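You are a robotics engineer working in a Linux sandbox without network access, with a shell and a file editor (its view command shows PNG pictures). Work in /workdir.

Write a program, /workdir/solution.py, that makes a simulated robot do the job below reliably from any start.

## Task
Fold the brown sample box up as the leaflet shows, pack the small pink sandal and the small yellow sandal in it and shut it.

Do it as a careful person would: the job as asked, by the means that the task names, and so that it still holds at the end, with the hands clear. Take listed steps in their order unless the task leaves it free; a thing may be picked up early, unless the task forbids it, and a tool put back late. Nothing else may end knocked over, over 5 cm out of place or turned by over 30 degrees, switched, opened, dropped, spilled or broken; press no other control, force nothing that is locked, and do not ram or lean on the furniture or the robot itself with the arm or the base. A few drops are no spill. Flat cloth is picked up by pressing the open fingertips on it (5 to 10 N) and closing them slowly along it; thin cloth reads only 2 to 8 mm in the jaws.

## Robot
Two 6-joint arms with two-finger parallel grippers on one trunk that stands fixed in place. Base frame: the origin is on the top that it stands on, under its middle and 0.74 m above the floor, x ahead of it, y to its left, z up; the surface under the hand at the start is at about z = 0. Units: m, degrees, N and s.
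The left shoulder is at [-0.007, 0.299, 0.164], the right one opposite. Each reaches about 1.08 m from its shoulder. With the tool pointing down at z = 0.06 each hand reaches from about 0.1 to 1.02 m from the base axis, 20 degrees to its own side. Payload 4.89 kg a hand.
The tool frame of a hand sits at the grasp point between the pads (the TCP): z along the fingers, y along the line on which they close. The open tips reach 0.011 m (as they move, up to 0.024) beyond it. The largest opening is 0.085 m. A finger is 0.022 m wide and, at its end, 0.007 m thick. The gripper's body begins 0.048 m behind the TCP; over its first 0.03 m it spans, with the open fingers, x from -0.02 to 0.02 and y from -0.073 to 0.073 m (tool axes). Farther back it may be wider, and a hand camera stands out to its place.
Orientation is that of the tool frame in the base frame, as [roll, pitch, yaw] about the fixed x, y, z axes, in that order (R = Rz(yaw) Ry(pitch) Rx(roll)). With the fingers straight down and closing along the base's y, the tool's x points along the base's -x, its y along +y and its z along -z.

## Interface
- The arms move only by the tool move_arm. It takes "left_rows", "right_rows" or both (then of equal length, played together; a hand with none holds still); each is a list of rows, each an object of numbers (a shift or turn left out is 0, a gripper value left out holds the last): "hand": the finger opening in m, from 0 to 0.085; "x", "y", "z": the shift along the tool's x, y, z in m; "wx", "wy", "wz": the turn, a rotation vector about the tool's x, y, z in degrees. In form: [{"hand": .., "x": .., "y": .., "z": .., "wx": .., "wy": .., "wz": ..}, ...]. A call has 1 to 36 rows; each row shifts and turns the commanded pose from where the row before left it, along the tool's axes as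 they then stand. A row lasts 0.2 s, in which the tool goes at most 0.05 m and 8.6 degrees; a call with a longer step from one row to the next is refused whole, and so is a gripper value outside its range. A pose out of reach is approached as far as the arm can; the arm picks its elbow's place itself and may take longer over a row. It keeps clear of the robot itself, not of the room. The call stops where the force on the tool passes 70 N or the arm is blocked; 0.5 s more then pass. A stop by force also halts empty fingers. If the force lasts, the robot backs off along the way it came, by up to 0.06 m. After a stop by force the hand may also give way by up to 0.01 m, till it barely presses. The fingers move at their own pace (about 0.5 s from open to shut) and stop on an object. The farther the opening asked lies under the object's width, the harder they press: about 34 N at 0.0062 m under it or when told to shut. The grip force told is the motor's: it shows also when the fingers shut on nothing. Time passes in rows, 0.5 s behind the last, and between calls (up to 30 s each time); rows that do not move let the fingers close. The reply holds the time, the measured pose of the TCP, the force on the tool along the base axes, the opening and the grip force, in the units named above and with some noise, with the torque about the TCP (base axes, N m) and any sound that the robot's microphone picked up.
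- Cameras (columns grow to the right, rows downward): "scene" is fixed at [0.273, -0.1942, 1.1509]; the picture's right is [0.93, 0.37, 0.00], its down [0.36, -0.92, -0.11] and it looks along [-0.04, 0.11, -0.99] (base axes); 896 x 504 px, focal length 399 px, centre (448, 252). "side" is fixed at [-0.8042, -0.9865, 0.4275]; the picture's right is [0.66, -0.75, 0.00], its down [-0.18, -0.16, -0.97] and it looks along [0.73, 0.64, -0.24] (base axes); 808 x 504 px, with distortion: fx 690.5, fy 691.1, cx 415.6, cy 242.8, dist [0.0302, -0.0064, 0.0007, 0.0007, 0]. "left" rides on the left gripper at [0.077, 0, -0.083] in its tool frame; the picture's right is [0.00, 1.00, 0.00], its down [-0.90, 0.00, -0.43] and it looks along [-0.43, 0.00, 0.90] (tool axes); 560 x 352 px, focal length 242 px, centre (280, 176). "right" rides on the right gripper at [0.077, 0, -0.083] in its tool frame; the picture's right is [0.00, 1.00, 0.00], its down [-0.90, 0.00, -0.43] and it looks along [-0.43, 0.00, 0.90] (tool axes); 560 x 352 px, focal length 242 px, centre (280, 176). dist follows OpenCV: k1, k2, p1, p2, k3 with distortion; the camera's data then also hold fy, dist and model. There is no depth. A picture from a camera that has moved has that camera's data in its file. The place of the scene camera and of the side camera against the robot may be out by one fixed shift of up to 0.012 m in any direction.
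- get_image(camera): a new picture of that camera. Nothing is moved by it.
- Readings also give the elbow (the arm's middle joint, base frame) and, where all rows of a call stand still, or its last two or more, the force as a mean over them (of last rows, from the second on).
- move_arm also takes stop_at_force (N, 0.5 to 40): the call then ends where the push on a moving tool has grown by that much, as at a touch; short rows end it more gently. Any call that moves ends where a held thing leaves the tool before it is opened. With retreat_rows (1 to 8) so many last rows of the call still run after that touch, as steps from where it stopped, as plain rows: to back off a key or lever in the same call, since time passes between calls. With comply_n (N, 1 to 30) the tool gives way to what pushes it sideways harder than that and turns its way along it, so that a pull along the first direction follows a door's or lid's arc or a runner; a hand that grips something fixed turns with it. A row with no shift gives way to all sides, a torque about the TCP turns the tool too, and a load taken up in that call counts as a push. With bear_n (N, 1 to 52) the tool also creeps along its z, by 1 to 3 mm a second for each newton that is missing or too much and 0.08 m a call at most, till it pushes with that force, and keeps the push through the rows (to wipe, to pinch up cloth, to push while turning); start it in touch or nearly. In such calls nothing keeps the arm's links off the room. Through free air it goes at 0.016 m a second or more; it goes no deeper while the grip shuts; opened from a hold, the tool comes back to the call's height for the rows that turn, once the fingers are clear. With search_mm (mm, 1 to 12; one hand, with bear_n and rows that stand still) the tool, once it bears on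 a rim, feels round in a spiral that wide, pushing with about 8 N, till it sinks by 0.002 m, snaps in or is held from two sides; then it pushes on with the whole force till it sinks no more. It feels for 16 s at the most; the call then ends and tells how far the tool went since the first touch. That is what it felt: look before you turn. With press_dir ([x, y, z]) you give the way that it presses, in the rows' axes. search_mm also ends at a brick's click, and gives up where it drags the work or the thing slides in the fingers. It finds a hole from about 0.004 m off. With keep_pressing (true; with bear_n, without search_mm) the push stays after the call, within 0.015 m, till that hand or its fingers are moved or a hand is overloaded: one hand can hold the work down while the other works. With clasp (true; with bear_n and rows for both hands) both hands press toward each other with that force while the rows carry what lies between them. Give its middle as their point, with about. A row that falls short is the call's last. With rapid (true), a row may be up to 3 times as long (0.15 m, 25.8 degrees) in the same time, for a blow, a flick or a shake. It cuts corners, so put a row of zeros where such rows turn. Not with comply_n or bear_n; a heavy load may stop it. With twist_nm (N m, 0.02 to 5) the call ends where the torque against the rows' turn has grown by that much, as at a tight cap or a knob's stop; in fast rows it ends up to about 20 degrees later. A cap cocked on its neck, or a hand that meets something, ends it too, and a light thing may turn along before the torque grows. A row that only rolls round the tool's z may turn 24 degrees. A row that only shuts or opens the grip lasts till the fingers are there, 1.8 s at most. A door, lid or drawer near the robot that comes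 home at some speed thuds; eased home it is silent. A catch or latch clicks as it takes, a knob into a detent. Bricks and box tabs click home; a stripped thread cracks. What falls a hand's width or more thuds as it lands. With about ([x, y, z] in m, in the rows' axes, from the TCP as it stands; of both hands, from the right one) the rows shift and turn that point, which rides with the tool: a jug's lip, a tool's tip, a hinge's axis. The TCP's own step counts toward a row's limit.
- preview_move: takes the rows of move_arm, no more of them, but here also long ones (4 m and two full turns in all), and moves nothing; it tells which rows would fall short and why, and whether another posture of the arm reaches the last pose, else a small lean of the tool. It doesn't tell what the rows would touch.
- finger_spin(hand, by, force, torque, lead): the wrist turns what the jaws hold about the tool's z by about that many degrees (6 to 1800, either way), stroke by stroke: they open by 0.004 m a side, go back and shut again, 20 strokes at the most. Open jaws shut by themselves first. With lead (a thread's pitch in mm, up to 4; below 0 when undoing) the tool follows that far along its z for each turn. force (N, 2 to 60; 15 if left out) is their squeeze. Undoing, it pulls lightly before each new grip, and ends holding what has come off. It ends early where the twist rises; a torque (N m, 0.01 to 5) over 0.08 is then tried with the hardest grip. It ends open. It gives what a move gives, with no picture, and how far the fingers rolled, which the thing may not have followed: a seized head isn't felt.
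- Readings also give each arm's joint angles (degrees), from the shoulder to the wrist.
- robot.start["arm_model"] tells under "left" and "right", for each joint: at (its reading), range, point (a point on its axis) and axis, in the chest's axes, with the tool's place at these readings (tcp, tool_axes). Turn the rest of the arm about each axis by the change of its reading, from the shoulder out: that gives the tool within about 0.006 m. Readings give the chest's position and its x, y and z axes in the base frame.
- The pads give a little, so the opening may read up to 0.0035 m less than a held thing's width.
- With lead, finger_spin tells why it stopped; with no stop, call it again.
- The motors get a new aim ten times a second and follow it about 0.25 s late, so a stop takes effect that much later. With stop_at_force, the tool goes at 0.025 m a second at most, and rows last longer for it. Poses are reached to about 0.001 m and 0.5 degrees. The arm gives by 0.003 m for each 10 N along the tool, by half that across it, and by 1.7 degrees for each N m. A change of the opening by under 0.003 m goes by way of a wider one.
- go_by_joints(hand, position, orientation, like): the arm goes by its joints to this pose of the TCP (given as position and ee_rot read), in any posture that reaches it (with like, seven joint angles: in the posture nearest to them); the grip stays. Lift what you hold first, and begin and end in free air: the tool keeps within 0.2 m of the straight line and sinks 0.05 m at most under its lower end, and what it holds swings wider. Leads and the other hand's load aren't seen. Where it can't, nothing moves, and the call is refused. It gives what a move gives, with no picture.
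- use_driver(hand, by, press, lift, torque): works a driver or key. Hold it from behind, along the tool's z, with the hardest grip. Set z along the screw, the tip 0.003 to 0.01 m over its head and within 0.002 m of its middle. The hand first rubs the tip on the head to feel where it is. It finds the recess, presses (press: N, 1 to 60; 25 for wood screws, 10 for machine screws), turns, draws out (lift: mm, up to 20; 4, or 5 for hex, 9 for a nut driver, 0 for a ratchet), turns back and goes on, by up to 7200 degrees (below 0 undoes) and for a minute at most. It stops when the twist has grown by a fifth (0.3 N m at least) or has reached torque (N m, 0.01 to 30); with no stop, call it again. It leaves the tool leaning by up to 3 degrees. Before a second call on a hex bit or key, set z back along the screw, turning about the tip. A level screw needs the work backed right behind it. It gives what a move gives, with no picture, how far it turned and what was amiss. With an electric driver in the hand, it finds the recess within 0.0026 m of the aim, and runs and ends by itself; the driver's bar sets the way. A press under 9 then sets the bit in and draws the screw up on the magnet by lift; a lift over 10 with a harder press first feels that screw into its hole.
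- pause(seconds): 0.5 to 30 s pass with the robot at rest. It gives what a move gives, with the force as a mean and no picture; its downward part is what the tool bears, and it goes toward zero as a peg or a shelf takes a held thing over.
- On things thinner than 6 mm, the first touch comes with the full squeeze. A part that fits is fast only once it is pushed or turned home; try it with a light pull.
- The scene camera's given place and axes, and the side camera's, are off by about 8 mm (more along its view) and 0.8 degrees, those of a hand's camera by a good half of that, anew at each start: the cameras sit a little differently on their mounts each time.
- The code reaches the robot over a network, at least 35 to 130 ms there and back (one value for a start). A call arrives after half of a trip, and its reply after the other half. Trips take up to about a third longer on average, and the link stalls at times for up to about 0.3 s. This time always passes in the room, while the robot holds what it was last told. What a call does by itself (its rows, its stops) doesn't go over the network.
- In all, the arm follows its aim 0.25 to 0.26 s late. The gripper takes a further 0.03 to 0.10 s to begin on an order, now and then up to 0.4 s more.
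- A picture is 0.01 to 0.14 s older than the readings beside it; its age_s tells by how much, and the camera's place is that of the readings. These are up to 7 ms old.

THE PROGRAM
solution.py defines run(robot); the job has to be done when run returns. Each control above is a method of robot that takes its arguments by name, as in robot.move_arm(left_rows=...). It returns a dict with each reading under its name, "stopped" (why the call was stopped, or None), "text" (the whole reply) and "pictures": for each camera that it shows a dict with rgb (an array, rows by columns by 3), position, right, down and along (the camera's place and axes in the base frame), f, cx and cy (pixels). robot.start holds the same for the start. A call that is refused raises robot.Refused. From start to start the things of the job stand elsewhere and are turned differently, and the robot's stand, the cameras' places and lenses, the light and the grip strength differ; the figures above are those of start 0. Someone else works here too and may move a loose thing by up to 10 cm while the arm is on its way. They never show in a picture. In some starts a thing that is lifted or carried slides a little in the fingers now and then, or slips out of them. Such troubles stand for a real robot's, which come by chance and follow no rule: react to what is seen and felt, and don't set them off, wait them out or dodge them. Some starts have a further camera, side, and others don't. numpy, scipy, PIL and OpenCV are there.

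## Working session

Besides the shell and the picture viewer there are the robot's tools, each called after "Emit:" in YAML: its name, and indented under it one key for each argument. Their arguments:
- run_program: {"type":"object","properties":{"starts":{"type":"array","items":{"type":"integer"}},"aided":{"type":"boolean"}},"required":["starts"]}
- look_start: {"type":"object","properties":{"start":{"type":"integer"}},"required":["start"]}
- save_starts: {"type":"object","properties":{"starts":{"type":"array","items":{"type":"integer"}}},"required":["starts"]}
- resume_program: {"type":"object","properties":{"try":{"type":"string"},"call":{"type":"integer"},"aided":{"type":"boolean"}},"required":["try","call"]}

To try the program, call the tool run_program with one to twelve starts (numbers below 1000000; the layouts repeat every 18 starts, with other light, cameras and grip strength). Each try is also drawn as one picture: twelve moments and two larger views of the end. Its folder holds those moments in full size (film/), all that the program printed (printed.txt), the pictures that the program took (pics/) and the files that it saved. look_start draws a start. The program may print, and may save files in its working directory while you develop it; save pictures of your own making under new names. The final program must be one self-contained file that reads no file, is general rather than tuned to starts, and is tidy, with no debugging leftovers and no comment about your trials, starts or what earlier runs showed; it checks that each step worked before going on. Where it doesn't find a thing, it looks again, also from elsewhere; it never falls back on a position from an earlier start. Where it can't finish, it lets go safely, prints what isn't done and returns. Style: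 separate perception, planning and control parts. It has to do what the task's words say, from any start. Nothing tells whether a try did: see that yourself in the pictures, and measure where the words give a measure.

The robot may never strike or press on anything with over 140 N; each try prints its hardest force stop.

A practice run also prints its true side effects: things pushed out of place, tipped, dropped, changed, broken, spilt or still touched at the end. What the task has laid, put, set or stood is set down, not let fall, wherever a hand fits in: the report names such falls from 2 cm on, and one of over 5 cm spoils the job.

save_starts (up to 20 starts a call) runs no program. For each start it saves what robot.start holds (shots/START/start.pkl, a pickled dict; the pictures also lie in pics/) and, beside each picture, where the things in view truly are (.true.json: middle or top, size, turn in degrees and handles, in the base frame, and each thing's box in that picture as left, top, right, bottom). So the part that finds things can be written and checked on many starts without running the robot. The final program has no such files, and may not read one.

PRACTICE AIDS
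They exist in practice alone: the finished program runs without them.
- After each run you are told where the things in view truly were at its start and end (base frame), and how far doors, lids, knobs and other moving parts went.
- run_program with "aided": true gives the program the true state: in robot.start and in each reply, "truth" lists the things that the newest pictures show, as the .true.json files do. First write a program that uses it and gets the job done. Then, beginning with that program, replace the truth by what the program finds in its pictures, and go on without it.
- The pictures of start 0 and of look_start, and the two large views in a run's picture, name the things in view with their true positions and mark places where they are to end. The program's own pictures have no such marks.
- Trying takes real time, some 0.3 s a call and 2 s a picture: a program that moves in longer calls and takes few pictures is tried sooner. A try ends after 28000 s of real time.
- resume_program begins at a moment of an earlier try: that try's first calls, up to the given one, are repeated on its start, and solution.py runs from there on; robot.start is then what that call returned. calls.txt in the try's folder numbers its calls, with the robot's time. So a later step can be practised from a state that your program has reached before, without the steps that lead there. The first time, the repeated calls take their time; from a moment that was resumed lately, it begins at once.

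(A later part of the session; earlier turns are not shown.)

```bash
cd /workdir && ls && wc -l src/* && ls runs | tail -8 && cat tools/b.sh tools/l.sh tools/s.sh && cat exp/all.py
```

```text
__pycache__
exp
old
pics
runs
shots
solution.py
src
start0
tools
v
   81 src/a_base.py
   89 src/a_things.py
  270 src/a_vision.py
  147 src/b_kin.py
  241 src/c_plan.py
   56 src/d_view.py
  218 src/e_fold.py
   76 src/f_pack.py
  144 src/i_ctrl.py
  475 src/j_job.py
   82 src/z_dev.py
 1879 total
063_start3
063_start6
064_start0
065_start0
066_start0
067_start3
068_start24
068_start30
#!/bin/bash
# b.sh exp.py [run call]
cd /workdir; cat src/[a-y]_*.py src/z_dev.py $1 > solution.py
python3 - $2 $3 >> solution.py <<'Q'
import sys,json,glob
r=None
if len(sys.argv)>2:
    for f in glob.glob('runs/%s*/**/aims.txt'%sys.argv[1],recursive=True):
        for l in open(f):
            j=json.loads(l)
            if j[0]==int(sys.argv[2]): r=j
    assert r
print('RESUME=',r)
Q
python3 -m py_compile solution.py; date
#!/bin/bash
cd /workdir; d=$(ls -d runs/* | sort | tail -n ${1:-1} | head -n 1); echo $d; cat $(find $d -name log.txt) | cut -c1-260
#!/bin/bash
# short log
/workdir/tools/l.sh $1 | python3 -c "
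import sys,re
for l in sys.stdin:
    l=l.rstrip()
    if l.startswith('FIT'):
        h,*r=re.split(r' (?=[a-z]+=)',l); bad=[x for x in r if (m:=re.match(r'\w+=(-?\d+)/(-?\d+)',x)) and abs(int(m[1])-int(m[2]))>7]
        print(h,*bad)
    elif l.startswith(' #'):
        if re.search(r'stopped|leant|heard|fell|short|slid|slip|thud| (fold_over|drag|lift_lid|tuck_flap|carry_sandal|let_go|push_lid) ',l) and not re.search(r'fold_over . (13|8) ',l): print(l)
    elif not l.startswith('pair'): print(l)
"
def main(spy,job): job.work()
```

```bash
cd /workdir && cat src/j_job.py
```

```text
# ----------------------------------------------------------------------------------------------
# Control: the folds
# ----------------------------------------------------------------------------------------------

def prise_edge(arms, hand, stroke):
    """Pushes on a flat panel's edge and takes it along upward, so that it stays ajar."""
    radius, depth = stroke.crease.reach + 0.006, 0.0025
    arms.settle(hand, stroke.start)
    for _ in range(3):
        if arms.move(hand, stroke.at(radius + FINGER, -depth, RAKE), step=0.004):
            return
        if arms.force(hand)[2] > 5:
            break
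        depth += (8 - arms.force(hand)[2]) / 3500
    ground = arms.pose(hand)[0][2]
    radius -= 0.008
    for _ in range(6):
        if arms.move(hand, stroke.at(radius + FINGER, -depth, RAKE), step=0.004) or arms.pose(hand)[0][2] > ground + 0.0018:
            return
        felt = arms.force(hand) @ stroke.crease.out
        if felt > 10:
            break
        radius -= min(0.0035, (13 - felt) / 2000)
    arms.move(hand, *stroke.prise(radius, depth))


def raise_panel(arms, hand, hold, stroke, angle):
    """Prises a panel ajar if it is flat, then takes it with the fingers' backs till it stands."""
    holder, ajar = OTHER[hand], angle > 12
    arms.pin(holder, hold, 40)
    for _ in range(6):
        if not ajar:
            prise_edge(arms, hand, stroke)
        arms.must(hand, raised(stroke.start, max(arms.aim[hand][0][2] - stroke.start[0][2], 0.0)), stroke.start, step=0.02)
        arms.move(hand, stroke.pose(15), *stroke.arc(15, 85, 7))
        ajar = arms.force(hand)[2] > 8
        if not ajar and (angle > 40 or arms.force(hand) @ stroke.crease.out > 1.8):
            return
        if arms.force(holder)[2] < 25:
            arms.bear_down(holder, hold, 40)
        if not ajar:
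            arms.must(hand, raised(stroke.start, 0.04))
    raise Failed("the fingertips don't catch the panel's edge")


def fold_over(arms, hand, hold, stroke, angle, last):
    """Folds a panel far enough over that it springs back to where it belongs."""
    raise_panel(arms, hand, hold, stroke, angle)
    arms.must(hand, *stroke.arc(85, last - 25, 7), *stroke.arc(last - 25, last, 4), settle=3)
    arms.must(hand, *stroke.arc(last, 50, 12), raised(stroke.pose(50), 0.07))
    arms.unpin(OTHER[hand], hold)


def pinch(arms, hand, what):
    if not 0.0012 < arms.grip(hand, 0.0, 3) < 0.007:
        raise Failed(f"the jaws missed {what}")


def twist_ear(arms, hand, hold, path, dwell):
    arms.pin(OTHER[hand], hold, 30)
    arms.must(hand, opened(path[0], 0.035))
    pinch(arms, hand, "the ear")
    arms.must(hand, *path[1:], swing=8.4, settle=dwell)
    clear = opened(path[-4], 0.035)
    arms.must(hand, *path[-2:-5:-1], swing=8.4)
    arms.must(hand, clear, clear, clear, backed(clear, 0.06))
    arms.unpin(OTHER[hand], hold)


def roll_front(arms, hand, hold, stroke, rise, roll, angle):
    """Rolls the front wall over the ears and keeps it in the jaws."""
    if angle > 20:
        arms.pin(OTHER[hand], hold, 40)
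        arms.must(hand, raised(stroke.start, 0.02), step=0.02)
        rise = rise[1:]
    else:
        raise_panel(arms, hand, hold, stroke, 0.0)
    arms.must(hand, *rise, step=0.012)
    arms.must(hand, *roll, step=0.006)
    if not 0.006 < arms.grip(hand, 0.004, 3) < 0.018:
        raise Failed("the front wall isn't between the jaws")
    arms.unpin(OTHER[hand], hold)


def press_tabs(arms, hand, rim, tabs):
    """Presses on the front wall till its tabs click home, and stays on it lightly; tells how many did."""
    clicks = 0
    arms.must(hand, raised(rim, 0.004))
    for depth in np.arange(0.004, 0.028, 0.003):
        stopped = arms.move(hand, raised(rim, -depth), step=0.004)
        clicks += arms.reading["text"].count("click")
        if stopped or clicks >= tabs or arms.force(hand)[2] > 58:
            break
    arms.must(hand, (arms.pose(hand)[0] - 0.003 * UP, *rim[1:]))
    return clicks


def lift_lid(arms, hand, hold, path):
    arms.pin(OTHER[hand], hold, 35)
    arms.must(hand, opened(path[0], 0.04))
    pinch(arms, hand, "the lid's wing")
    arms.must(hand, *path[1:], settle=23)
    clear = opened(path[6], 0.04)
    arms.must(hand, *path[-2:5:-1])
    arms.must(hand, clear, clear, clear, backed(clear, 0.06))
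    arms.unpin(OTHER[hand], hold)


def push_lid(arms, hand, hold, path):
    arms.pin(OTHER[hand], hold, 25)
    arms.must(hand, *path[:-7])
    arms.must(hand, *path[-7:-3], step=0.01)
    arms.must(hand, *path[-3:], step=0.01)
    arms.unpin(OTHER[hand], hold)


def tuck_flap(arms, hand, box, along, shove):
    """The hand that straddles the lid presses it home while the other guides the flap in."""
    axes, (over, start, middle, end) = arms.aim[hand][1], shove
    arms.must(OTHER[hand], start)
    arms.must(OTHER[hand], middle, end, step=0.006)
    arms.must(hand, straddle(box, along, axes, 11), step=0.003)
    arms.must(OTHER[hand], raised(start, 0.003), over)
    arms.must(hand, straddle(box, along, axes, -3), step=0.003, settle=3)
    position, _, opening = arms.aim[hand]
    clear = (position - 0.006 * box.v + 0.004 * UP, axes, opening)
    arms.must(hand, clear, raised(clear, 0.1))


# ----------------------------------------------------------------------------------------------
# Control: the job
# ----------------------------------------------------------------------------------------------

TRIES = 5
SHUT = {"back": 89.0, "lid": 92.0, "flap": 88.0}


def chosen(scored, what):
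    if scored[1] is None:
        raise Failed(f"no room to {what}")
    return scored[1]


class Job:
    """What is known of the box, the sandals and the table, and the steps of the work."""

    def __init__(self, robot):
        self.robot, self.arms = robot, Arms(robot)
        self.mounts, self.heaps = np.zeros(MOUNT_DOUBT.shape), None
        self.box, self.angles, self.clicks = None, dict(FLAT), 0
        self.sandals, self.packed = {}, set()
        self.guesses, self.tried = [{}], []

    def room(self, box=None, without=None, lid=None):
        """The room with the box at that place, without a sandal, and with the lid's sweep between two angles."""
        if self.heaps is None:
            return Room(floor=0.17)
        box, swing = box or self.box, self.angles["back"] + self.angles["lid"]
        ends, up = panel_edges(box, self.angles)
        lid = lid or (swing > 12 and (swing - 7, swing + 7))
        sandals = [sandal for colour, sandal in self.sandals.items() if colour != without and (without or colour not in self.packed)]
        return Room(self.heaps + [part for sandal in sandals for part in sandal_parts(sandal)],
                    [(*edge, CARD / 2) for edge in ends[up]] + (lid_sweep(box, *lid) if lid else []))

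    def views(self, *cameras):
        return [View(name, self.robot.get_image(camera=name)["pictures"][name], self.mounts) for name in cameras]

    def hover(self, options, what, hands=HANDS):
        """Brings a hand to the start of the best option, with the other out of its way; returns that hand and the option's number."""
        room = self.room()
        hand, number, other = chosen(plan_alone(room, options, self.arms.stands(room, hands)), what)
        self.arms.reach(room, {hand: options[number][1][0], OTHER[hand]: other})
        return hand, number

    def peer(self, target, distance, yaw, hands=HANDS):
        """Takes a hand's camera to where it sees the target; returns its view."""
        room, options = self.room(), list(viewpoints(target, distance, yaw))
        options = [(cost, path) for cost, path in options if room.margin(Postures.along(hands[0], path), True).min() > 0] or options
        return self.views(self.hover(options, "look", hands)[0])[0]

    def survey(self):
        """Finds the box, the cameras' mounts, the sandals and the free part of the table."""
        self.mounts[:] = 0
        views = self.views(*CAMERAS)
        target = search_box(views, FLAT, *WORK_AREA, range(0, 360, 4)).at(0.02, 0.02)
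        for hand in HANDS[::-1]:
            self.arms.reach(self.room(), {OTHER[hand]: RESTS[OTHER[hand]][-1]})
            views += [self.peer(target, distance, yaw, (hand,)) for distance, yaw in ((0.36, 180), (0.3, -90), (0.27, 0))]
            views += self.views("scene")
        fit = Fit(views, search_box(views[3:], FLAT, *WORK_AREA, range(0, 360, 4)), FLAT, calibrate=True)
        if not fit.sound:
            raise Failed("the flat box isn't seen")
        self.box = fit.box
        views += [self.peer(vec(0.16, 0.14, 0), 0.34, 0, ("left",)), *self.views("scene")]
        self.spot_sandals(views[-2:])
        self.heaps = find_heaps(views, self.box, self.sandals.values())

    def spot_sandals(self, views):
        for colour in set(COLOURS) - self.packed:
            self.sandals[colour] = search_sandal(views, colour, *WORK_AREA) or self.sandals.get(colour)
        self.sandals = {colour: sandal for colour, sandal in self.sandals.items() if sandal}

    def find_sandal(self, colour):
        """Looks for a sandal near its last place, then all over the work area."""
        targets = [self.sandals[colour].origin] if colour in self.sandals else []
        targets += [vec(0.16, 0.14, 0), self.box.origin, vec(0.3, 0.05, 0), vec(0.08, 0.1, 0), vec(0.3, -0.3, 0)]
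        for count, target in enumerate(targets):
            sandal = search_sandal([self.peer(target, 0.34, 90 * count), *self.views("scene")], colour, *WORK_AREA)
            if sandal:
                self.sandals[colour] = sandal
                return
        raise Failed(f"the {colour} sandal isn't seen")

    def look(self):
        """Finds the box and its creases' angles again, from other viewpoints too if need be."""
        views = self.views(*CAMERAS)
        self.spot_sandals(views)
        for yaw in (180, -90, 0, 90, None):
            fit = track_box(views, self.box, self.angles, self.guesses)
            if fit.sound:
                self.box, self.angles, self.guesses = fit.box, fit.angles, [{}]
                return
            if yaw is not None:
                views = [*views[-2:], self.peer(fit.box.origin, 0.42, yaw), *self.views("scene")]
        raise Failed("the box isn't seen")

    def look_again(self):
        """Looks just before the hands touch the box."""
        before, aims = self.box, dict(self.arms.aim)
        self.look()
        if not self.box.near(before, 0.012, 4):
            raise Failed("the box isn't where it was")
        self.arms.reach(self.room(), aims)

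    def persist(self, what, done, action, tries=TRIES):
        """Does a step till it is seen to be done."""
        self.tried = []
        for _ in range(tries):
            if done():
                return
            try:
                action()
            except (Failed, self.robot.Refused) as trouble:
                print(f"Trouble with the step '{what}': {trouble}")
                self.arms.let_go()
                if self.heaps is not None:
                    self.look()
        if not done():
            raise Failed(what)

    def drag(self, goal):
        hand, number = self.hover(list(drag_paths(self.box, goal)), "slide the blank")
        self.look_again()
        _, start, end = list(drag_paths(self.box, goal))[number][1]
        self.arms.pin(hand, start, 14)
        shift = end[0] - start[0]
        shares = steps(0, 1, 1 / min(30, max(1, np.linalg.norm(shift) / 0.005)))
        self.arms.push(hand, -UP, 14, [share * shift for share in (*shares, 1, 1)])
        self.box = Place(*(self.box.origin + self.arms.pose(hand)[0] - start[0])[:2], self.box.angle)
        self.arms.must(hand, raised(self.arms.aim[hand], 0.004), raised(self.arms.aim[hand], 0.12))
        self.look()

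    def carry(self, goal):
        """Slides the box to the goal, or as far toward it as one grasp allows."""
        arms, room, sides = self.arms, self.room(), [side for side in (1, -1) if self.angles["side", side] > 60]
        route = plan_route(room, self.box, goal, self.angles)
        while len(route) > 1 and plan_alone(room, carry_paths(self.box, route, sides), arms.stands(room))[0] < 0:
            route = route[:len(route) * 2 // 3]
        hand, number = self.hover(list(carry_paths(self.box, route, sides)), "move the box")
        self.look_again()
        path = list(carry_paths(self.box, route, sides))[number][1]
        arms.must(hand, path[1])
        arms.must(hand, path[2], path[3], step=0.008, settle=2)
        if arms.width(hand) < 0.0012:
            raise Failed("the jaws missed the side wall")
        self.box = route[-1]
        arms.must(hand, *path[4:], settle=1)
        position, axes, _ = arms.aim[hand]
        clear = (position + 0.016 * np.sign(self.box.local(position)[0]) * self.box.u, axes, 0.07)
        arms.must(hand, (position, axes, 0.035), (position, axes, 0.035), clear, clear, backed(clear, 0.07))

    def bring(self, place, options, sweep, lid, hands):
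        """Moves the box to the place, or near it, where the panels have room to swing and the arms to work."""
        flat = max(self.angles["side", 1], self.angles["side", -1]) < 60
        places = places_round(self.box, 0.1, (0,)) if flat else places_round(place or self.box, 0.03, (0, 8, -8))
        if not flat and self.box.near(places[0], 0.012, 5):
            places.insert(0, self.box)
        high = np.max([self.room().crowding(places, {**self.angles, **angles})[0] for angles in sweep], 0)
        low, best = self.room().crowding(places, self.angles)[1], (HOPELESS, None)
        for i in np.argsort(np.maximum(high - 0.004, 0) + np.maximum(low - low[0] - 0.01, 0), kind="stable")[:20]:
            best = max(best, (plan_pair(self.room(places[i], lid=lid), options(places[i]), hands)[0], places[i]), key=lambda scored: scored[0])
            if best[0] >= FAIR:
                break
        goal = chosen(best, "work on the box")
        for _ in range(4):
            if self.box.near(goal, 0.008, 180 if flat else 2):
                return
            (self.drag if flat else self.carry)(goal)

    def set_up(self, place, options, sweep=({},), lid=None, hands=HANDS):
        """Gets the box and both hands ready for one of the options; returns the working hand, the other's hold and the detail."""
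        for colour in COLOURS:
            self.clear_away(colour)
        self.bring(place, options, sweep, lid, hands)
        ways = list(options(self.box))
        hand, number, hold = chosen(plan_pair(self.room(lid=lid), ways, hands, self.tried[:-1]), "work on the box")
        self.tried.append((hand, number))
        self.arms.reach(self.room(), {hand: ways[number][1][0], OTHER[hand]: backed(ways[number][2][hold][1], HOVER)})
        self.look_again()
        _, _, holds, detail = list(options(self.box))[number]
        return hand, holds[hold][1], detail

    def expect(self, *guesses):
        """Tells the next look how the creases may stand; they may also be as they were."""
        self.guesses = [*guesses, {}]

    def fold_panel(self, crease, place, options, last, *guesses):
        sweep = [{crease: angle} for angle in (14, 45, 90, last - 30)]
        hand, hold, stroke = self.set_up(place, lambda box: options(box, last), sweep)
        self.expect(*guesses, {crease: 30.0})
        fold_over(self.arms, hand, hold, stroke, self.angles[crease], last)
        self.look()

    def fold_side(self, side, place):
        self.fold_panel(("side", side), place, lambda box, last: side_strokes(box, side, last), SIDE_FOLD,
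                        {("side", side): 90.0, ("ear", side, 1): -39.0, ("ear", side, -1): -39.0})

    def fold_wing(self, side, place):
        self.fold_panel(("wing", side), place, lambda box, last: wing_strokes(box, side, last), WING_FOLD, {("wing", side): 90.0})

    def fold_flap(self, place):
        self.fold_panel("flap", place, flap_strokes, FLAP_FOLD, {"flap": float(FLAP_REST)})

    def fold_ear(self, side, end, place):
        ear = ("ear", side, end)
        hand, hold, path = self.set_up(place, lambda box: ear_twists(box, side, end, self.angles[ear]))
        self.expect({ear: 90.0}, {ear: 20.0})
        twist_ear(self.arms, hand, hold, path, 24 if end < 0 else 5)
        self.look()

    def fold_front(self, place):
        arms = self.arms
        hand, hold, detail = self.set_up(place, front_rolls, [{"inner": 90}, {"front": 45, "inner": 90}], hands=("left",))
        self.expect({"front": 90.0, "top": 85.0, "inner": 95.0}, {"front": 50.0, "top": 35.0, "inner": 65.0}, {"inner": 45.0})
        roll_front(arms, hand, hold, *detail, self.angles["front"])
        self.press_rim(1, {OTHER[hand]: [arms.aim[hand]]})
        for side in (-1, 1):
            if self.clicks == 1:
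                self.press_rim(side, arms.stands(self.room()))

    def press_rim(self, side, stands):
        """Presses the front wall home on one side; the other hand, if it holds the wall, lets go meanwhile."""
        arms, options = self.arms, list(rim_presses(self.box, side))
        hand, number, other = chosen(plan_alone(self.room(), options, stands), "press the tabs home")
        over, rim = options[number][1]
        arms.reach(self.room(), {hand: over, OTHER[hand]: other})
        self.clicks += press_tabs(arms, hand, rim, 2 - self.clicks)
        if other[0][2] < RIM:
            arms.grip(OTHER[hand], 0.035, 3)
            arms.must(OTHER[hand], raised(arms.aim[OTHER[hand]], 0.08), step=0.02)
        arms.must(hand, raised(rim, 0.008), over)
        self.look()

    def raise_back(self, place):
        hand, hold, path = self.set_up(place, lambda box: lid_lifts(box, self.angles["back"] + 0.6 * self.angles["lid"]), lid=(0, 90))
        self.expect({"back": 35.0, "lid": 0.0})
        lift_lid(self.arms, hand, hold, path)
        self.look()

    def shut_lid(self, place):
        arms = self.arms
        hand, hold, (path, along) = self.set_up(place, lid_pushes, lid=(0, 180 - TUCK_GAP), hands=("right",))
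        self.expect(SHUT, {"back": 68.0, "lid": 53.0}, {"back": 85.0, "lid": 65.0})
        push_lid(arms, hand, hold, path)
        room, options = self.room(lid=(175 - TUCK_GAP, 180 - TUCK_GAP)), list(flap_shoves(self.box, along))
        shove = options[chosen(plan_alone(room, options, {OTHER[hand]: [arms.aim[hand]]}), "tuck the flap in")[1]][1]
        arms.reach(room, {OTHER[hand]: shove[0]})
        tuck_flap(arms, hand, self.box, along, shove)
        self.robot.pause(seconds=3)
        self.look()

    def move_sandal(self, colour, goals, grips):
        """Takes a sandal to one of the goals and sets it down there; returns False if there is no way to."""
        arms, room, sandal = self.arms, self.room(without=colour), self.sandals[colour]
        choice = plan_transfer(room, sandal, goals, grips, arms.stands(room))[1] if goals else None
        if choice is None:
            return False
        hand, grip, (_, goal, ground), other = choice
        arms.reach(room, {hand: sandal_path(sandal, grip, 0.072)[0], OTHER[hand]: other})
        seen = search_sandal(self.views(hand), colour, sandal.origin[:2] - 0.03, sandal.origin[:2] + 0.03)
        if seen is None or not seen.near(sandal, 0.02, 12):
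            self.find_sandal(colour)
            raise Failed(f"the {colour} sandal isn't where it was")
        over, pick = sandal_path(seen, grip, 0.072, CARD * (off_blank(self.box, seen.origin) < 0))
        above, place = sandal_path(goal, grip, 0.01, ground)
        arms.must(hand, raised(pick, 0.05), pick, step=0.025)
        gripped = arms.grip(hand, 0.01, 3) > 0.02
        if gripped:
            self.carry_sandal(room, hand, opened(over, 0.01), above, place)
            gripped = arms.width(hand) > 0.02
        arms.grip(hand, max(0.06, min(0.085, arms.width(hand) + 0.008)), 3)
        arms.must(hand, raised(arms.aim[hand], max(0.0, over[0][2] - arms.aim[hand][0][2])))
        self.sandals[colour] = gripped and search_sandal(self.views(hand), colour, goal.origin[:2] - 0.05, goal.origin[:2] + 0.05) or seen
        if self.sandals[colour] is seen:
            self.find_sandal(colour)
            raise Failed(f"the {colour} sandal slipped from the jaws")
        return True

    def carry_sandal(self, room, hand, over, above, place):
        """Takes what the jaws hold to its place; if the way is barred, it is put back."""
        arms, pick = self.arms, self.arms.aim[hand]
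        try:
            arms.must(hand, over, step=0.025)
            if arms.width(hand) > 0.02:
                arms.reach(room, {hand: above}, SANDAL_REACH)
            if arms.width(hand) > 0.02:
                arms.must(hand, raised(place, 0.02), step=0.025)
                arms.move(hand, raised(place, 0.0005), step=0.008)
        except Failed:
            arms.move(hand, raised(arms.aim[hand], over[0][2] - arms.aim[hand][0][2]), over, pick, step=0.025)
            raise

    def park(self, colour, boxes):
        goals = parking_goals(self.room(without=colour), boxes)
        if not self.move_sandal(colour, goals, GRIPS):
            raise Failed(f"no room to put the {colour} sandal aside")

    def clear_away(self, colour):
        """Puts a sandal aside if it lies where the box will need room."""
        boxes = [self.box, *(WORK_PLACES if self.angles["back"] < 12 else ())]
        for _ in range(TRIES):
            if colour not in self.sandals:
                self.find_sandal(colour)
            if colour in self.packed or room_beside(self.sandals[colour], boxes) > 0.012:
                return
            self.park(colour, boxes)

    def pack(self, colour):
        self.look()
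        goals = packing_goals(self.box, [self.sandals[other] for other in self.packed])
        if self.move_sandal(colour, goals, [grip for grip in GRIPS if abs(grip[1]) < 40 and abs(grip[2]) < 10]):
            self.look()
            if lies_in(self.box, self.sandals[colour]):
                self.packed.add(colour)
        else:
            self.park(colour, [self.box])

    def work(self):
        def stands(crease, least):
            return lambda: self.angles[crease] > least

        self.persist("find the box", lambda: self.heaps is not None, self.survey, 3)
        self.persist("fold the left side up", stands(("side", 1), 78), lambda: self.fold_side(1, None), 8)
        self.persist("fold the right side up", stands(("side", -1), 78), lambda: self.fold_side(-1, SIDE_PLACE))
        for side, end, place in ((1, 1, SIDE_PLACE), (1, -1, SIDE_PLACE), (-1, 1, SIDE_PLACE), (-1, -1, FRONT_PLACE)):
            self.persist("turn an ear in", stands(("ear", side, end), 70), lambda: self.fold_ear(side, end, place))
        self.persist("roll the front wall in", lambda: self.clicks and self.angles["front"] > 78, lambda: self.fold_front(FRONT_PLACE))
        self.persist("fold the left wing", stands(("wing", 1), 78), lambda: self.fold_wing(1, FLAP_PLACE))
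        self.persist("fold the flap", stands("flap", 45), lambda: self.fold_flap(FLAP_PLACE))
        self.persist("fold the right wing", stands(("wing", -1), 78), lambda: self.fold_wing(-1, WING_PLACE))
        self.persist("raise the back wall", stands("back", 27), lambda: self.raise_back(LID_PLACE))
        for colour in COLOURS:
            self.persist(f"pack the {colour} sandal", lambda: colour in self.packed, lambda: self.pack(colour), 8)
        self.persist("shut the lid", lambda: self.angles["back"] + self.angles["lid"] > 172, lambda: self.shut_lid(LID_PLACE))


def run(robot):
    job = Job(robot)
    try:
        job.work()
        print("The box is folded, packed and shut.")
    except (Failed, robot.Refused) as trouble:
        job.arms.let_go()
        print(f"Not done: {trouble}, and the steps after it.")
```

```bash
cd /workdir && cat src/a_base.py src/a_things.py src/a_vision.py
```

```text
import copy
import math
import re

import cv2
import numpy as np
from scipy import ndimage, optimize
from scipy.spatial.transform import Rotation

# ----------------------------------------------------------------------------------------------
# Geometry
# ----------------------------------------------------------------------------------------------

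UP = np.array([0.0, 0.0, 1.0])
HANDS = ("left", "right")
OTHER = {"left": "right", "right": "left"}


def vec(*parts):
    return np.array(parts, float)


def unit(v):
    v = np.asarray(v, float)
    return v / math.sqrt(v @ v)


def dots(a, b):
    return (a * b).sum(-1)


def cross(a, b):
    return vec(a[1] * b[2] - a[2] * b[1], a[2] * b[0] - a[0] * b[2], a[0] * b[1] - a[1] * b[0])


def sind(angle):
    return math.sin(math.radians(angle))


def cosd(angle):
    return math.cos(math.radians(angle))


def wrap(angle):
    return (angle + 180.0) % 360.0 - 180.0


def heading(angle):
    return vec(cosd(angle), sind(angle), 0.0)


def azimuth(v):
    return math.degrees(math.atan2(v[1], v[0]))


def turn(axis, angle):
    x, y, z = unit(axis)
    k = np.array([[0, -z, y], [z, 0, -x], [-y, x, 0]])
    return np.eye(3) + sind(angle) * k + (1 - cosd(angle)) * (k @ k)


def frame(z, x):
    """Tool axes with the fingers along z and the camera side as near to x as can be."""
    z = unit(z)
    x = unit(x - z * (x @ z))
    return np.column_stack([x, cross(z, x), z])


def pointing_down(yaw, lean=0.0, toward=0.0):
    """Fingers down, camera side at azimuth yaw, the wrist leaning toward another azimuth."""
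    return turn(heading(toward + 90), lean) @ frame(-UP, heading(yaw))


def steps(first, last, size):
    return np.linspace(first, last, max(1, math.ceil(abs(last - first) / size - 1e-9)) + 1)[1:]

def grid_over(low, counts, cell):
    """Places on the table, from the low corner on."""
    return np.stack(np.meshgrid(*(first + cell * np.arange(count) for first, count in zip(low, counts)), [0.0],
                                indexing="ij"), -1)[:, :, 0]


# ----------------------------------------------------------------------------------------------
# The box and the sandals
# ----------------------------------------------------------------------------------------------

CARD = 0.003
HALF_U, HALF_V, WALL, RIM = 0.1015, 0.0865, 0.058, 0.061
EAR_V, EAR = 0.083, 0.06
INNER_V, INNER = 0.151, 0.056
LID_V, LID, FLAP_V, FLAP = -0.145, 0.1625, -0.3075, 0.05
WING_U, WING = 0.097, 0.0495
WING_OUTLINE = [(0.005, 0), (0.009, 0.012), (0.021, 0.025), (0.04, 0.038), (0.059, WING), (0.137, WING), (0.159, 0)]
EAR_OUTLINE = [(0, 0.003), (EAR, 0.003), (EAR, 0.047), (0.042, 0.057), (0, 0.057)]

COLOURS = ("pink", "yellow")
SOLE, SOLE_TOP = np.array([(-67, 0), (-62, 12), (-51, 18), (-20, 20), (6, 24), (28, 26), (44, 23), (58, 12), (68, -4), (68, -17),
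                           (60, -22), (36, -26), (20, -26), (4, -20), (-13, -13), (-34, -19), (-50, -19), (-62, -12)]) / 1000, 0.011


class Failed(Exception):
    """A step that can't be done or didn't work."""


class Place:
    """A place and turn on the table. Of the box, u runs to its left side and v to its front wall; of a sandal, u to its toe."""

    def __init__(self, x, y, angle):
        self.origin, self.angle = vec(x, y, 0.0), wrap(angle)
        self.u, self.v = heading(angle), heading(angle + 90)
        self.axes = np.column_stack([self.u, self.v, UP])

    def at(self, u, v, z=0.0):
        return self.origin + u * self.u + v * self.v + z * UP

    def local(self, points):
        return (points - self.origin) @ self.axes

    def near(self, other, distance, angle):
        return np.linalg.norm(other.origin - self.origin) < distance and abs(wrap(other.angle - self.angle)) < angle


def mirrored(half):
    return half + [(-u, v) for u, v in half[::-1]]


def blank():
    """The flat blank: for each convex panel its parent, a point of its crease, the way out from there, and its outline."""
    panels = {
        "base": (None, (0, 0), (0, 1), mirrored([(HALF_U, -HALF_V), (HALF_U, HALF_V)])),
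        "front": ("base", (0, HALF_V), (0, 1), mirrored([(0.103, HALF_V), (0.103, 0.1445)])),
        "top": ("front", (0, 0.1445), (0, 1), mirrored([(0.103, 0.1445), (0.099, INNER_V)])),
        "inner": ("top", (0, INNER_V), (0, 1), mirrored([(0.099, INNER_V), (0.096, INNER_V + INNER)])),
        "back": ("base", (0, -HALF_V), (0, -1), mirrored([(0.103, -HALF_V), (0.103, LID_V)])),
        "lid": ("back", (0, LID_V), (0, -1), mirrored([(WING_U, LID_V), (WING_U, FLAP_V)])),
        "flap": ("lid", (0, FLAP_V), (0, -1), mirrored([(0.092, FLAP_V), (0.081, FLAP_V - FLAP)])),
    }
    for s in (1, -1):
        inner, outer = s * HALF_U, s * (HALF_U + WALL)
        panels["side", s] = ("base", (inner, 0), (s, 0), [(inner, -EAR_V), (outer, -EAR_V), (outer, EAR_V), (inner, EAR_V)])
        panels["wing", s] = ("lid", (s * WING_U, 0), (s, 0), [(s * (WING_U + out), LID_V - far) for far, out in WING_OUTLINE])
        for e in (1, -1):
            panels["ear", s, e] = (("side", s), (0, e * EAR_V), (0, e),
                                   [(s * (HALF_U + up), e * (EAR_V + far)) for far, up in EAR_OUTLINE])
    return panels


PANELS = blank()
CREASES = list(PANELS)[1:]
SLABS = [np.array([(u, v, z) for u, v in panel[3] for z in (0, CARD)]) for panel in PANELS.values()]
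FLAT = dict.fromkeys(CREASES, 0.0)


def panel_frames(box, angles):
    """For each panel, the turn and the shift that take it from the flat blank to where it is."""
    frames = {"base": (box.axes, box.origin)}
    for name in CREASES:
        parent, hinge, out, _ = PANELS[name]
        fold, hinge = turn(vec(out[1], -out[0], 0), angles[name]), vec(*hinge, CARD / 2)
        axes, origin = frames[parent]
        frames[name] = (axes @ fold, origin + axes @ (hinge - fold @ hinge))
    return np.array([axes for axes, _ in frames.values()]), np.array([origin for _, origin in frames.values()])


def off_blank(box, points):
    """How far the points lie outside the flat blank."""
    u, v, _ = np.moveaxis(box.local(points), -1, 0)
    return np.min([np.max([abs(u) - half, v - front, back - v], 0) for half, back, front in (
        (HALF_U + WALL, FLAP_V, EAR_V + EAR), (HALF_U, FLAP_V - FLAP, INNER_V + INNER))], 0)


# ----------------------------------------------------------------------------------------------
# Perception
# ----------------------------------------------------------------------------------------------

CAMERAS = ("scene", "left", "right")
MOUNT_DOUBT = np.array([(0.008, 0.008, 0.016, 0.8, 0.8, 0.8, 0.3), *[(0.004, 0.004, 0.009, 0.4, 0.4, 0.4, 0.3)] * 2])
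WORK_AREA = (vec(-0.06, -0.45), vec(0.42, 0.38))


def lookup(image, pixels):
    """The image's values at the pixels; zero beyond its border."""
    flat = pixels.astype(np.float32).reshape(len(pixels), -1, 2)
    return cv2.remap(image, flat, None, cv2.INTER_LINEAR).reshape(pixels.shape[:-1])


class View:
    """A picture, sorted by colour, with its camera. The mount holds that camera's shift, turn and edge bias."""

    def __init__(self, name, picture, mounts):
        self.camera, self.mounts = CAMERAS.index(name), mounts
        self.position = vec(*picture["position"])
        self.axes = frame(vec(*picture["along"]), vec(*picture["right"]))
        self.focal, self.centre = picture["f"], vec(picture["cx"], picture["cy"]) - 0.5
        rgb = cv2.GaussianBlur(np.asarray(picture["rgb"], np.float32), (0, 0), 0.8) + 4
        self.red, self.blue = (np.log(rgb[..., i] / rgb[..., 1]) for i in (0, 2))
        self.light = rgb[..., 1]
        self.card = self.where((self.red > 0.06) & (self.red < 0.5) & (self.blue < -0.16) & (self.blue > -0.7))
        self.green = self.where((self.red < -0.13) & (self.blue < -0.02))
        self.straps = {"pink": self.where((self.red > 0.17) & (self.blue > -0.04)),
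                       "yellow": self.where((self.red > -0.05) & (self.red < 0.4) & (self.blue < -0.6))}
        self.pale = np.maximum(self.where(self.red > 0) * np.clip(4 * self.blue + 1.7, 0.1, 1), self.straps["yellow"])

    def where(self, condition):
        return (condition & (self.light > 22)).astype(np.float32)

    def in_camera(self, points, mounts=None):
        mount = (self.mounts if mounts is None else mounts)[self.camera]
        return ((points - self.position) @ self.axes - mount[:3]) @ Rotation.from_rotvec(mount[3:6], degrees=True).as_matrix()

    def pixels(self, points, mounts=None):
        local = self.in_camera(points, mounts)
        return self.centre + self.focal * local[..., :2] / np.maximum(local[..., 2:], 0.02)

    def sample(self, image, points):
        return lookup(image, self.pixels(points))


def outline(view, frames):
    """Points along the box's outline in the view: their panel, place in the blank, pixel and outward direction."""
    hulls, samples = [], []
    for panel, (slab, axes, origin) in enumerate(zip(SLABS, *frames)):
        corners = view.pixels(slab @ axes.T + origin)
        first = cv2.convexHull(corners.astype(np.float32), returnPoints=False).ravel()
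        second = np.roll(first, -1)
        edges = corners[second] - corners[first]
        lengths = np.hypot(*edges.T) + 1e-9
        normals = edges[:, ::-1] * vec(1, -1) / lengths[:, None]
        hulls.append((normals, dots(normals, corners[first])))
        for a, b, length, normal in zip(slab[first], slab[second], lengths, normals):
            count = int(min(length / 4, np.linalg.norm(b - a) / 0.005))
            samples += [(panel, *(a + (b - a) * (i + 0.5) / count), *normal) for i in range(count)]
    samples = np.array(samples)
    panels, spots, normals = samples[:, 0].astype(int), samples[:, 1:4], samples[:, 4:]
    points = placed(frames, panels, spots)
    pixels = view.pixels(points)
    probes = pixels + vec(0, 4, -2.5)[:, None, None] * normals
    apart = np.min([(probes @ sides.T - offsets).max(-1) for sides, offsets in hulls], 0)
    kept = (apart[0] > -0.05) & (apart[1] > 2.5) & (apart[2] < -0.5) & (view.in_camera(points)[:, 2] > 0.05)
    kept &= ((pixels > 0) & (pixels < view.light.shape[::-1])).all(1)
    return panels[kept], spots[kept], pixels[kept], normals[kept]


def placed(frames, panels, spots):
    return np.einsum("nij,nj->ni", frames[0][panels], spots) + frames[1][panels]


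def card_edges(view, pixels, normals, reach):
    """How far out from each pixel the card gives way to the green ground; not a number where that isn't seen."""
    offsets = np.arange(-reach - 3, reach + 4.0)
    line = pixels[:, None] + offsets[:, None] * normals[:, None]
    red, card, green = lookup(view.red, line) + 0.05, lookup(view.card, line) > 0.7, lookup(view.green, line) > 0.7
    before, after = red[:, 3:-4], red[:, 4:-3]
    found = (before > 0) & (after <= 0) & (card[:, 1:-6] | card[:, :-7]) & (green[:, 6:-1] | green[:, 7:])
    places = np.where(found, offsets[3:-4] + before / np.maximum(before - after, 1e-6), np.inf)
    nearest = places[np.arange(len(places)), np.argmin(np.abs(places), 1)]
    return np.where(np.isfinite(nearest), nearest, np.nan)


class Fit:
    """The box's place and crease angles that make its outline agree with the views.

    The state holds x, y, the turn and the creases' angles, and with calibrate also the cameras' mounts."""

    def __init__(self, views, box, angles, loose=(), calibrate=False):
        self.views, self.size = views, 3 + len(CREASES)
        self.state = self.expected = vec(*box.origin[:2], box.angle, *[angles[crease] for crease in CREASES])
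        self.doubt = vec(0.01, 0.01, 3, *[15 if crease in loose else 4 if abs(angles[crease]) > 8 else 0.7 for crease in CREASES])
        if calibrate:
            self.state, self.doubt = np.append(self.state, views[0].mounts), np.append(self.doubt, MOUNT_DOUBT)
            self.expected = np.append(self.expected, 0 * MOUNT_DOUBT)
        self.refine(*(0.02, 0.012) * calibrate, 0.012, 0.007, 0.004, 0.003)
        self.box, self.angles = self.unpacked(self.state)
        self.agreed, self.denied = self.votes()
        self.merit = self.agreed - self.denied
        self.plausible = self.agreed > max(40, 5 * self.denied)
        self.sound = self.plausible and (self.spread[:3] < (0.0012, 0.0012, 0.6)).all()

    @staticmethod
    def unpacked(state):
        return Place(*state[:3]), dict(zip(CREASES, state[3:]))

    def frames(self, state):
        return panel_frames(*self.unpacked(state))

    def mounts(self, state):
        return state[self.size:].reshape(3, -1) if len(state) > self.size else self.views[0].mounts

    def matches(self, reach):
        for view in self.views:
            panels, spots, pixels, normals = outline(view, self.frames(self.state))
            if len(panels):
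                pixel = np.median(view.in_camera(placed(self.frames(self.state), panels, spots))[:, 2]) / view.focal
                span = int(np.clip(reach / pixel, 3, 25))
                out = card_edges(view, pixels, normals, span)
                seen = ~np.isnan(out)
                yield view, panels[seen], spots[seen], (pixels + out[:, None] * normals)[seen], normals[seen], span

    def misses(self, state, matches):
        frames, mounts = self.frames(state), self.mounts(state)
        return np.concatenate([np.zeros(0)] + [
            dots(view.pixels(placed(frames, panels, spots), mounts) - pixels, normals) + mounts[view.camera, 6]
            for view, panels, spots, pixels, normals, _ in matches])

    def refine(self, *reaches):
        """Finds the edges within each reach of the outline in turn, and moves the outline onto them."""
        for reach in reaches:
            matches = list(self.matches(reach))
            misses = self.misses(self.state, matches)
            slopes = np.column_stack([(self.misses(self.state + 0.01 * step, matches) - misses) / 0.01
                                      for step in np.diag(self.doubt)])
            spans = np.concatenate([np.zeros(0)] + [np.full(len(match[1]), match[-1]) for match in matches])
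            offset, change = (self.state - self.expected) / self.doubt, np.zeros(len(self.state))
            for share in (1.0, 0.5, 0.3, 0.2, 0.2):
                weights = 0.3 / (1 + ((misses + slopes @ change) / (share * spans)) ** 2) ** 2
                covariance = np.linalg.inv(slopes.T * weights @ slopes + np.eye(len(change)))
                change = -covariance @ (slopes.T @ (weights * misses) + offset)
            self.state = self.state + change * self.doubt
            self.spread = np.sqrt(np.diag(covariance)) * self.doubt
            self.views[0].mounts[:] = self.mounts(self.state)

    def votes(self):
        """At how many points of the outline the views bear it out, and at how many they don't."""
        agreed = denied = 0
        for view in self.views:
            _, _, pixels, normals = outline(view, self.frames(self.state))
            if len(pixels):
                met = np.abs(card_edges(view, pixels, normals, 3)) < 2
                wrong = (lookup(view.green, pixels - 2.5 * normals) > 0.7) | (lookup(view.card, pixels + 3 * normals) > 0.7)
                agreed, denied = agreed + met.sum(), denied + (wrong & ~met).sum()
        return agreed, denied


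def best_place(layers, low, high, angles, cell):
    """The place between low and high, and the turn, at which a pattern meets the most evidence.

    Each layer has points of the pattern, their weights, and a function that gives the evidence at places in the room."""
    margin = math.ceil(max(np.hypot(*points[:, :2].T).max() for points, _, _ in layers) / cell) + 1
    nx, ny = np.ceil((high - low) / cell).astype(int) + 1
    grid, terms = grid_over(low - margin * cell, (nx + 2 * margin, ny + 2 * margin), cell), []
    for points, weights, evidence in layers:
        maps = {height: evidence(grid + height * UP) for height in set(points[:, 2])}
        terms += [maps[height] * np.float32(weight) for height, weight in zip(points[:, 2], weights + np.zeros(len(points)))]
    points, best = np.concatenate([layer[0] for layer in layers]), (-np.inf,)
    for angle in angles:
        total = np.zeros((nx, ny), np.float32)
        for term, (i, j, _) in zip(terms, np.rint(points @ turn(UP, angle).T / cell).astype(int) + margin):
            total += term[i:i + nx, j:j + ny]
        i, j = np.unravel_index(np.argmax(total), total.shape)
        best = max(best, (total[i, j], low[0] + cell * i, low[1] + cell * j, angle))
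    return Place(*best[1:])


def search_box(views, angles, low, high, turns):
    """Roughly where the box lies: card on its panels and none round it."""
    frames, inside, around = panel_frames(Place(0, 0, 0), angles), [], []
    shadows = [cv2.convexHull((slab @ axes.T + origin)[:, :2].astype(np.float32)) for slab, axes, origin in zip(SLABS, *frames)]
    for panel, axes, origin in zip(PANELS.values(), *frames):
        corners = np.array([(*corner, CARD) for corner in panel[3]]) @ axes.T + origin
        for a, b in zip(corners, np.roll(corners, -1, 0)):
            out = unit(cross(b - a, axes[:, 2]))
            out *= np.sign(out @ (a - corners.mean(0)))
            for share in np.arange(0.008, np.linalg.norm(b - a), 0.02):
                point = a + share * unit(b - a)
                free = [far for far in (0.008, 0.025) if all(
                    cv2.pointPolygonTest(shadow, tuple((point + far * out)[:2]), True) < -0.004 for shadow in shadows)]
                around += [point + far * out for far in free]
                inside += [point - far * out for far in free or (0.01,)]
    points = np.array(inside + around)
    points[:, 2] = np.round(points[:, 2] / 0.02) * 0.02

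    def evidence(places):
        return sum(view.sample(view.card - view.green, places) for view in views)

    return best_place([(points, np.repeat([1.0, -1.0], [len(inside), len(around)]), evidence)], low, high, turns, 0.006)


def track_box(views, box, angles, guesses):
    """The best fit near the box's last place, or farther off; each guess tells angles that the creases may have now."""
    loose = {crease for guess in guesses for crease in guess}
    guesses = [{**angles, **guess} for guess in guesses]
    fits = [Fit(views, box, guess, loose) for guess in guesses]
    if not any(fit.plausible for fit in fits):
        place = search_box(views, guesses[0], box.origin[:2] - 0.14, box.origin[:2] + 0.14, box.angle + np.arange(-60, 61, 4))
        fits += [Fit(views, place, guess, loose) for guess in guesses]
    return max(fits, key=lambda fit: fit.merit)


ON_STRAPS = np.array([(u, v, z) for u in (0.01, 0.016, 0.022, 0.037, 0.042, 0.047)
                      for v, z in ((0, 0.028), (0.009, 0.028), (-0.009, 0.028), (0.018, 0.022), (-0.018, 0.022))])
OFF_STRAPS = np.array([(u, v, 0.028) for u in (-0.006, 0.001, 0.03, 0.055, 0.062) for v in (0, 0.009, -0.009)]
                      + [(u, v, 0.022) for u in (0.01, 0.022, 0.037, 0.047) for v in (0.029, -0.029)])


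def search_sandal(views, colour, low, high):
    """The sandal's place, by its straps and its sole's outline; None if no view shows it."""
    along = np.roll(SOLE, -1, 0) - np.roll(SOLE, 1, 0)
    outward = along[:, ::-1] * vec(-1, 1) / np.hypot(*along.T)[:, None]

    def straps(places):
        return sum(view.sample(view.straps[colour], places) for view in views)

    def sole(places):
        return sum(view.sample(view.pale, places) for view in views)

    sandal = Place(0, 0, 0)
    for cell, turns in ((0.004, np.arange(0, 360, 10)), (0.001, np.arange(-12, 13, 1.5))):
        rim = np.array([(*point, SOLE_TOP) for side in (-1, 1) for point in SOLE + side * (cell + 0.001) * outward])
        sandal = best_place([(ON_STRAPS, 1.0, straps), (OFF_STRAPS, -0.7, straps), (rim, np.repeat([0.6, -0.6], len(SOLE)), sole)],
                            low, high, sandal.angle + turns, cell)
        low, high = sandal.origin[:2] - 0.008, sandal.origin[:2] + 0.008
    for view in views:
        on, off = (view.sample(view.straps[colour], points @ sandal.axes.T + sandal.origin).mean() for points in (ON_STRAPS, OFF_STRAPS))
        if on - off > 0.4 and unit(view.position - sandal.origin)[2] > 0.6:
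            return sandal
    return None


def find_heaps(views, box, sandals):
    """Domes (two ends, radius) over whatever else stands on the table ahead of the robot."""
    cell = 0.01
    grid = grid_over((0.17, -0.72), (46, 110), cell)

    def open_to(view, height):
        ground = view.position + (grid + height * UP - view.position) * view.position[2] / (view.position[2] - height)
        known = [(off_blank(box, ground) < cell) & (view.sample(view.card, ground) > 0.5)]
        known += [(np.abs(sandal.local(ground)) < (0.08, 0.04, 1)).all(-1) for sandal in sandals]
        return np.any(known, 0) | (view.sample(view.green * (view.red > -0.6), ground) > 0.5)

    free = np.all([np.any([open_to(view, height) for view in views], 0) for height in (0.0, 0.04)], 0)
    patches, _ = ndimage.label(free)
    depth = cell * (ndimage.distance_transform_edt(patches != np.argmax(np.bincount(patches[free]))) - 0.5)
    left, domes = depth.copy(), []
    while left.max() > 0.012 and len(domes) < 30:
        spot = np.unravel_index(np.argmax(left), left.shape)
        top = min(0.6 * depth[spot], 0.15 - depth[spot])
        domes.append((grid[spot] + min(0.0, top) * UP, grid[spot] + top * UP, depth[spot]))
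        left[np.linalg.norm(grid - grid[spot], axis=-1) + depth < 1.2 * depth[spot] + 0.02] = 0
    return domes
```

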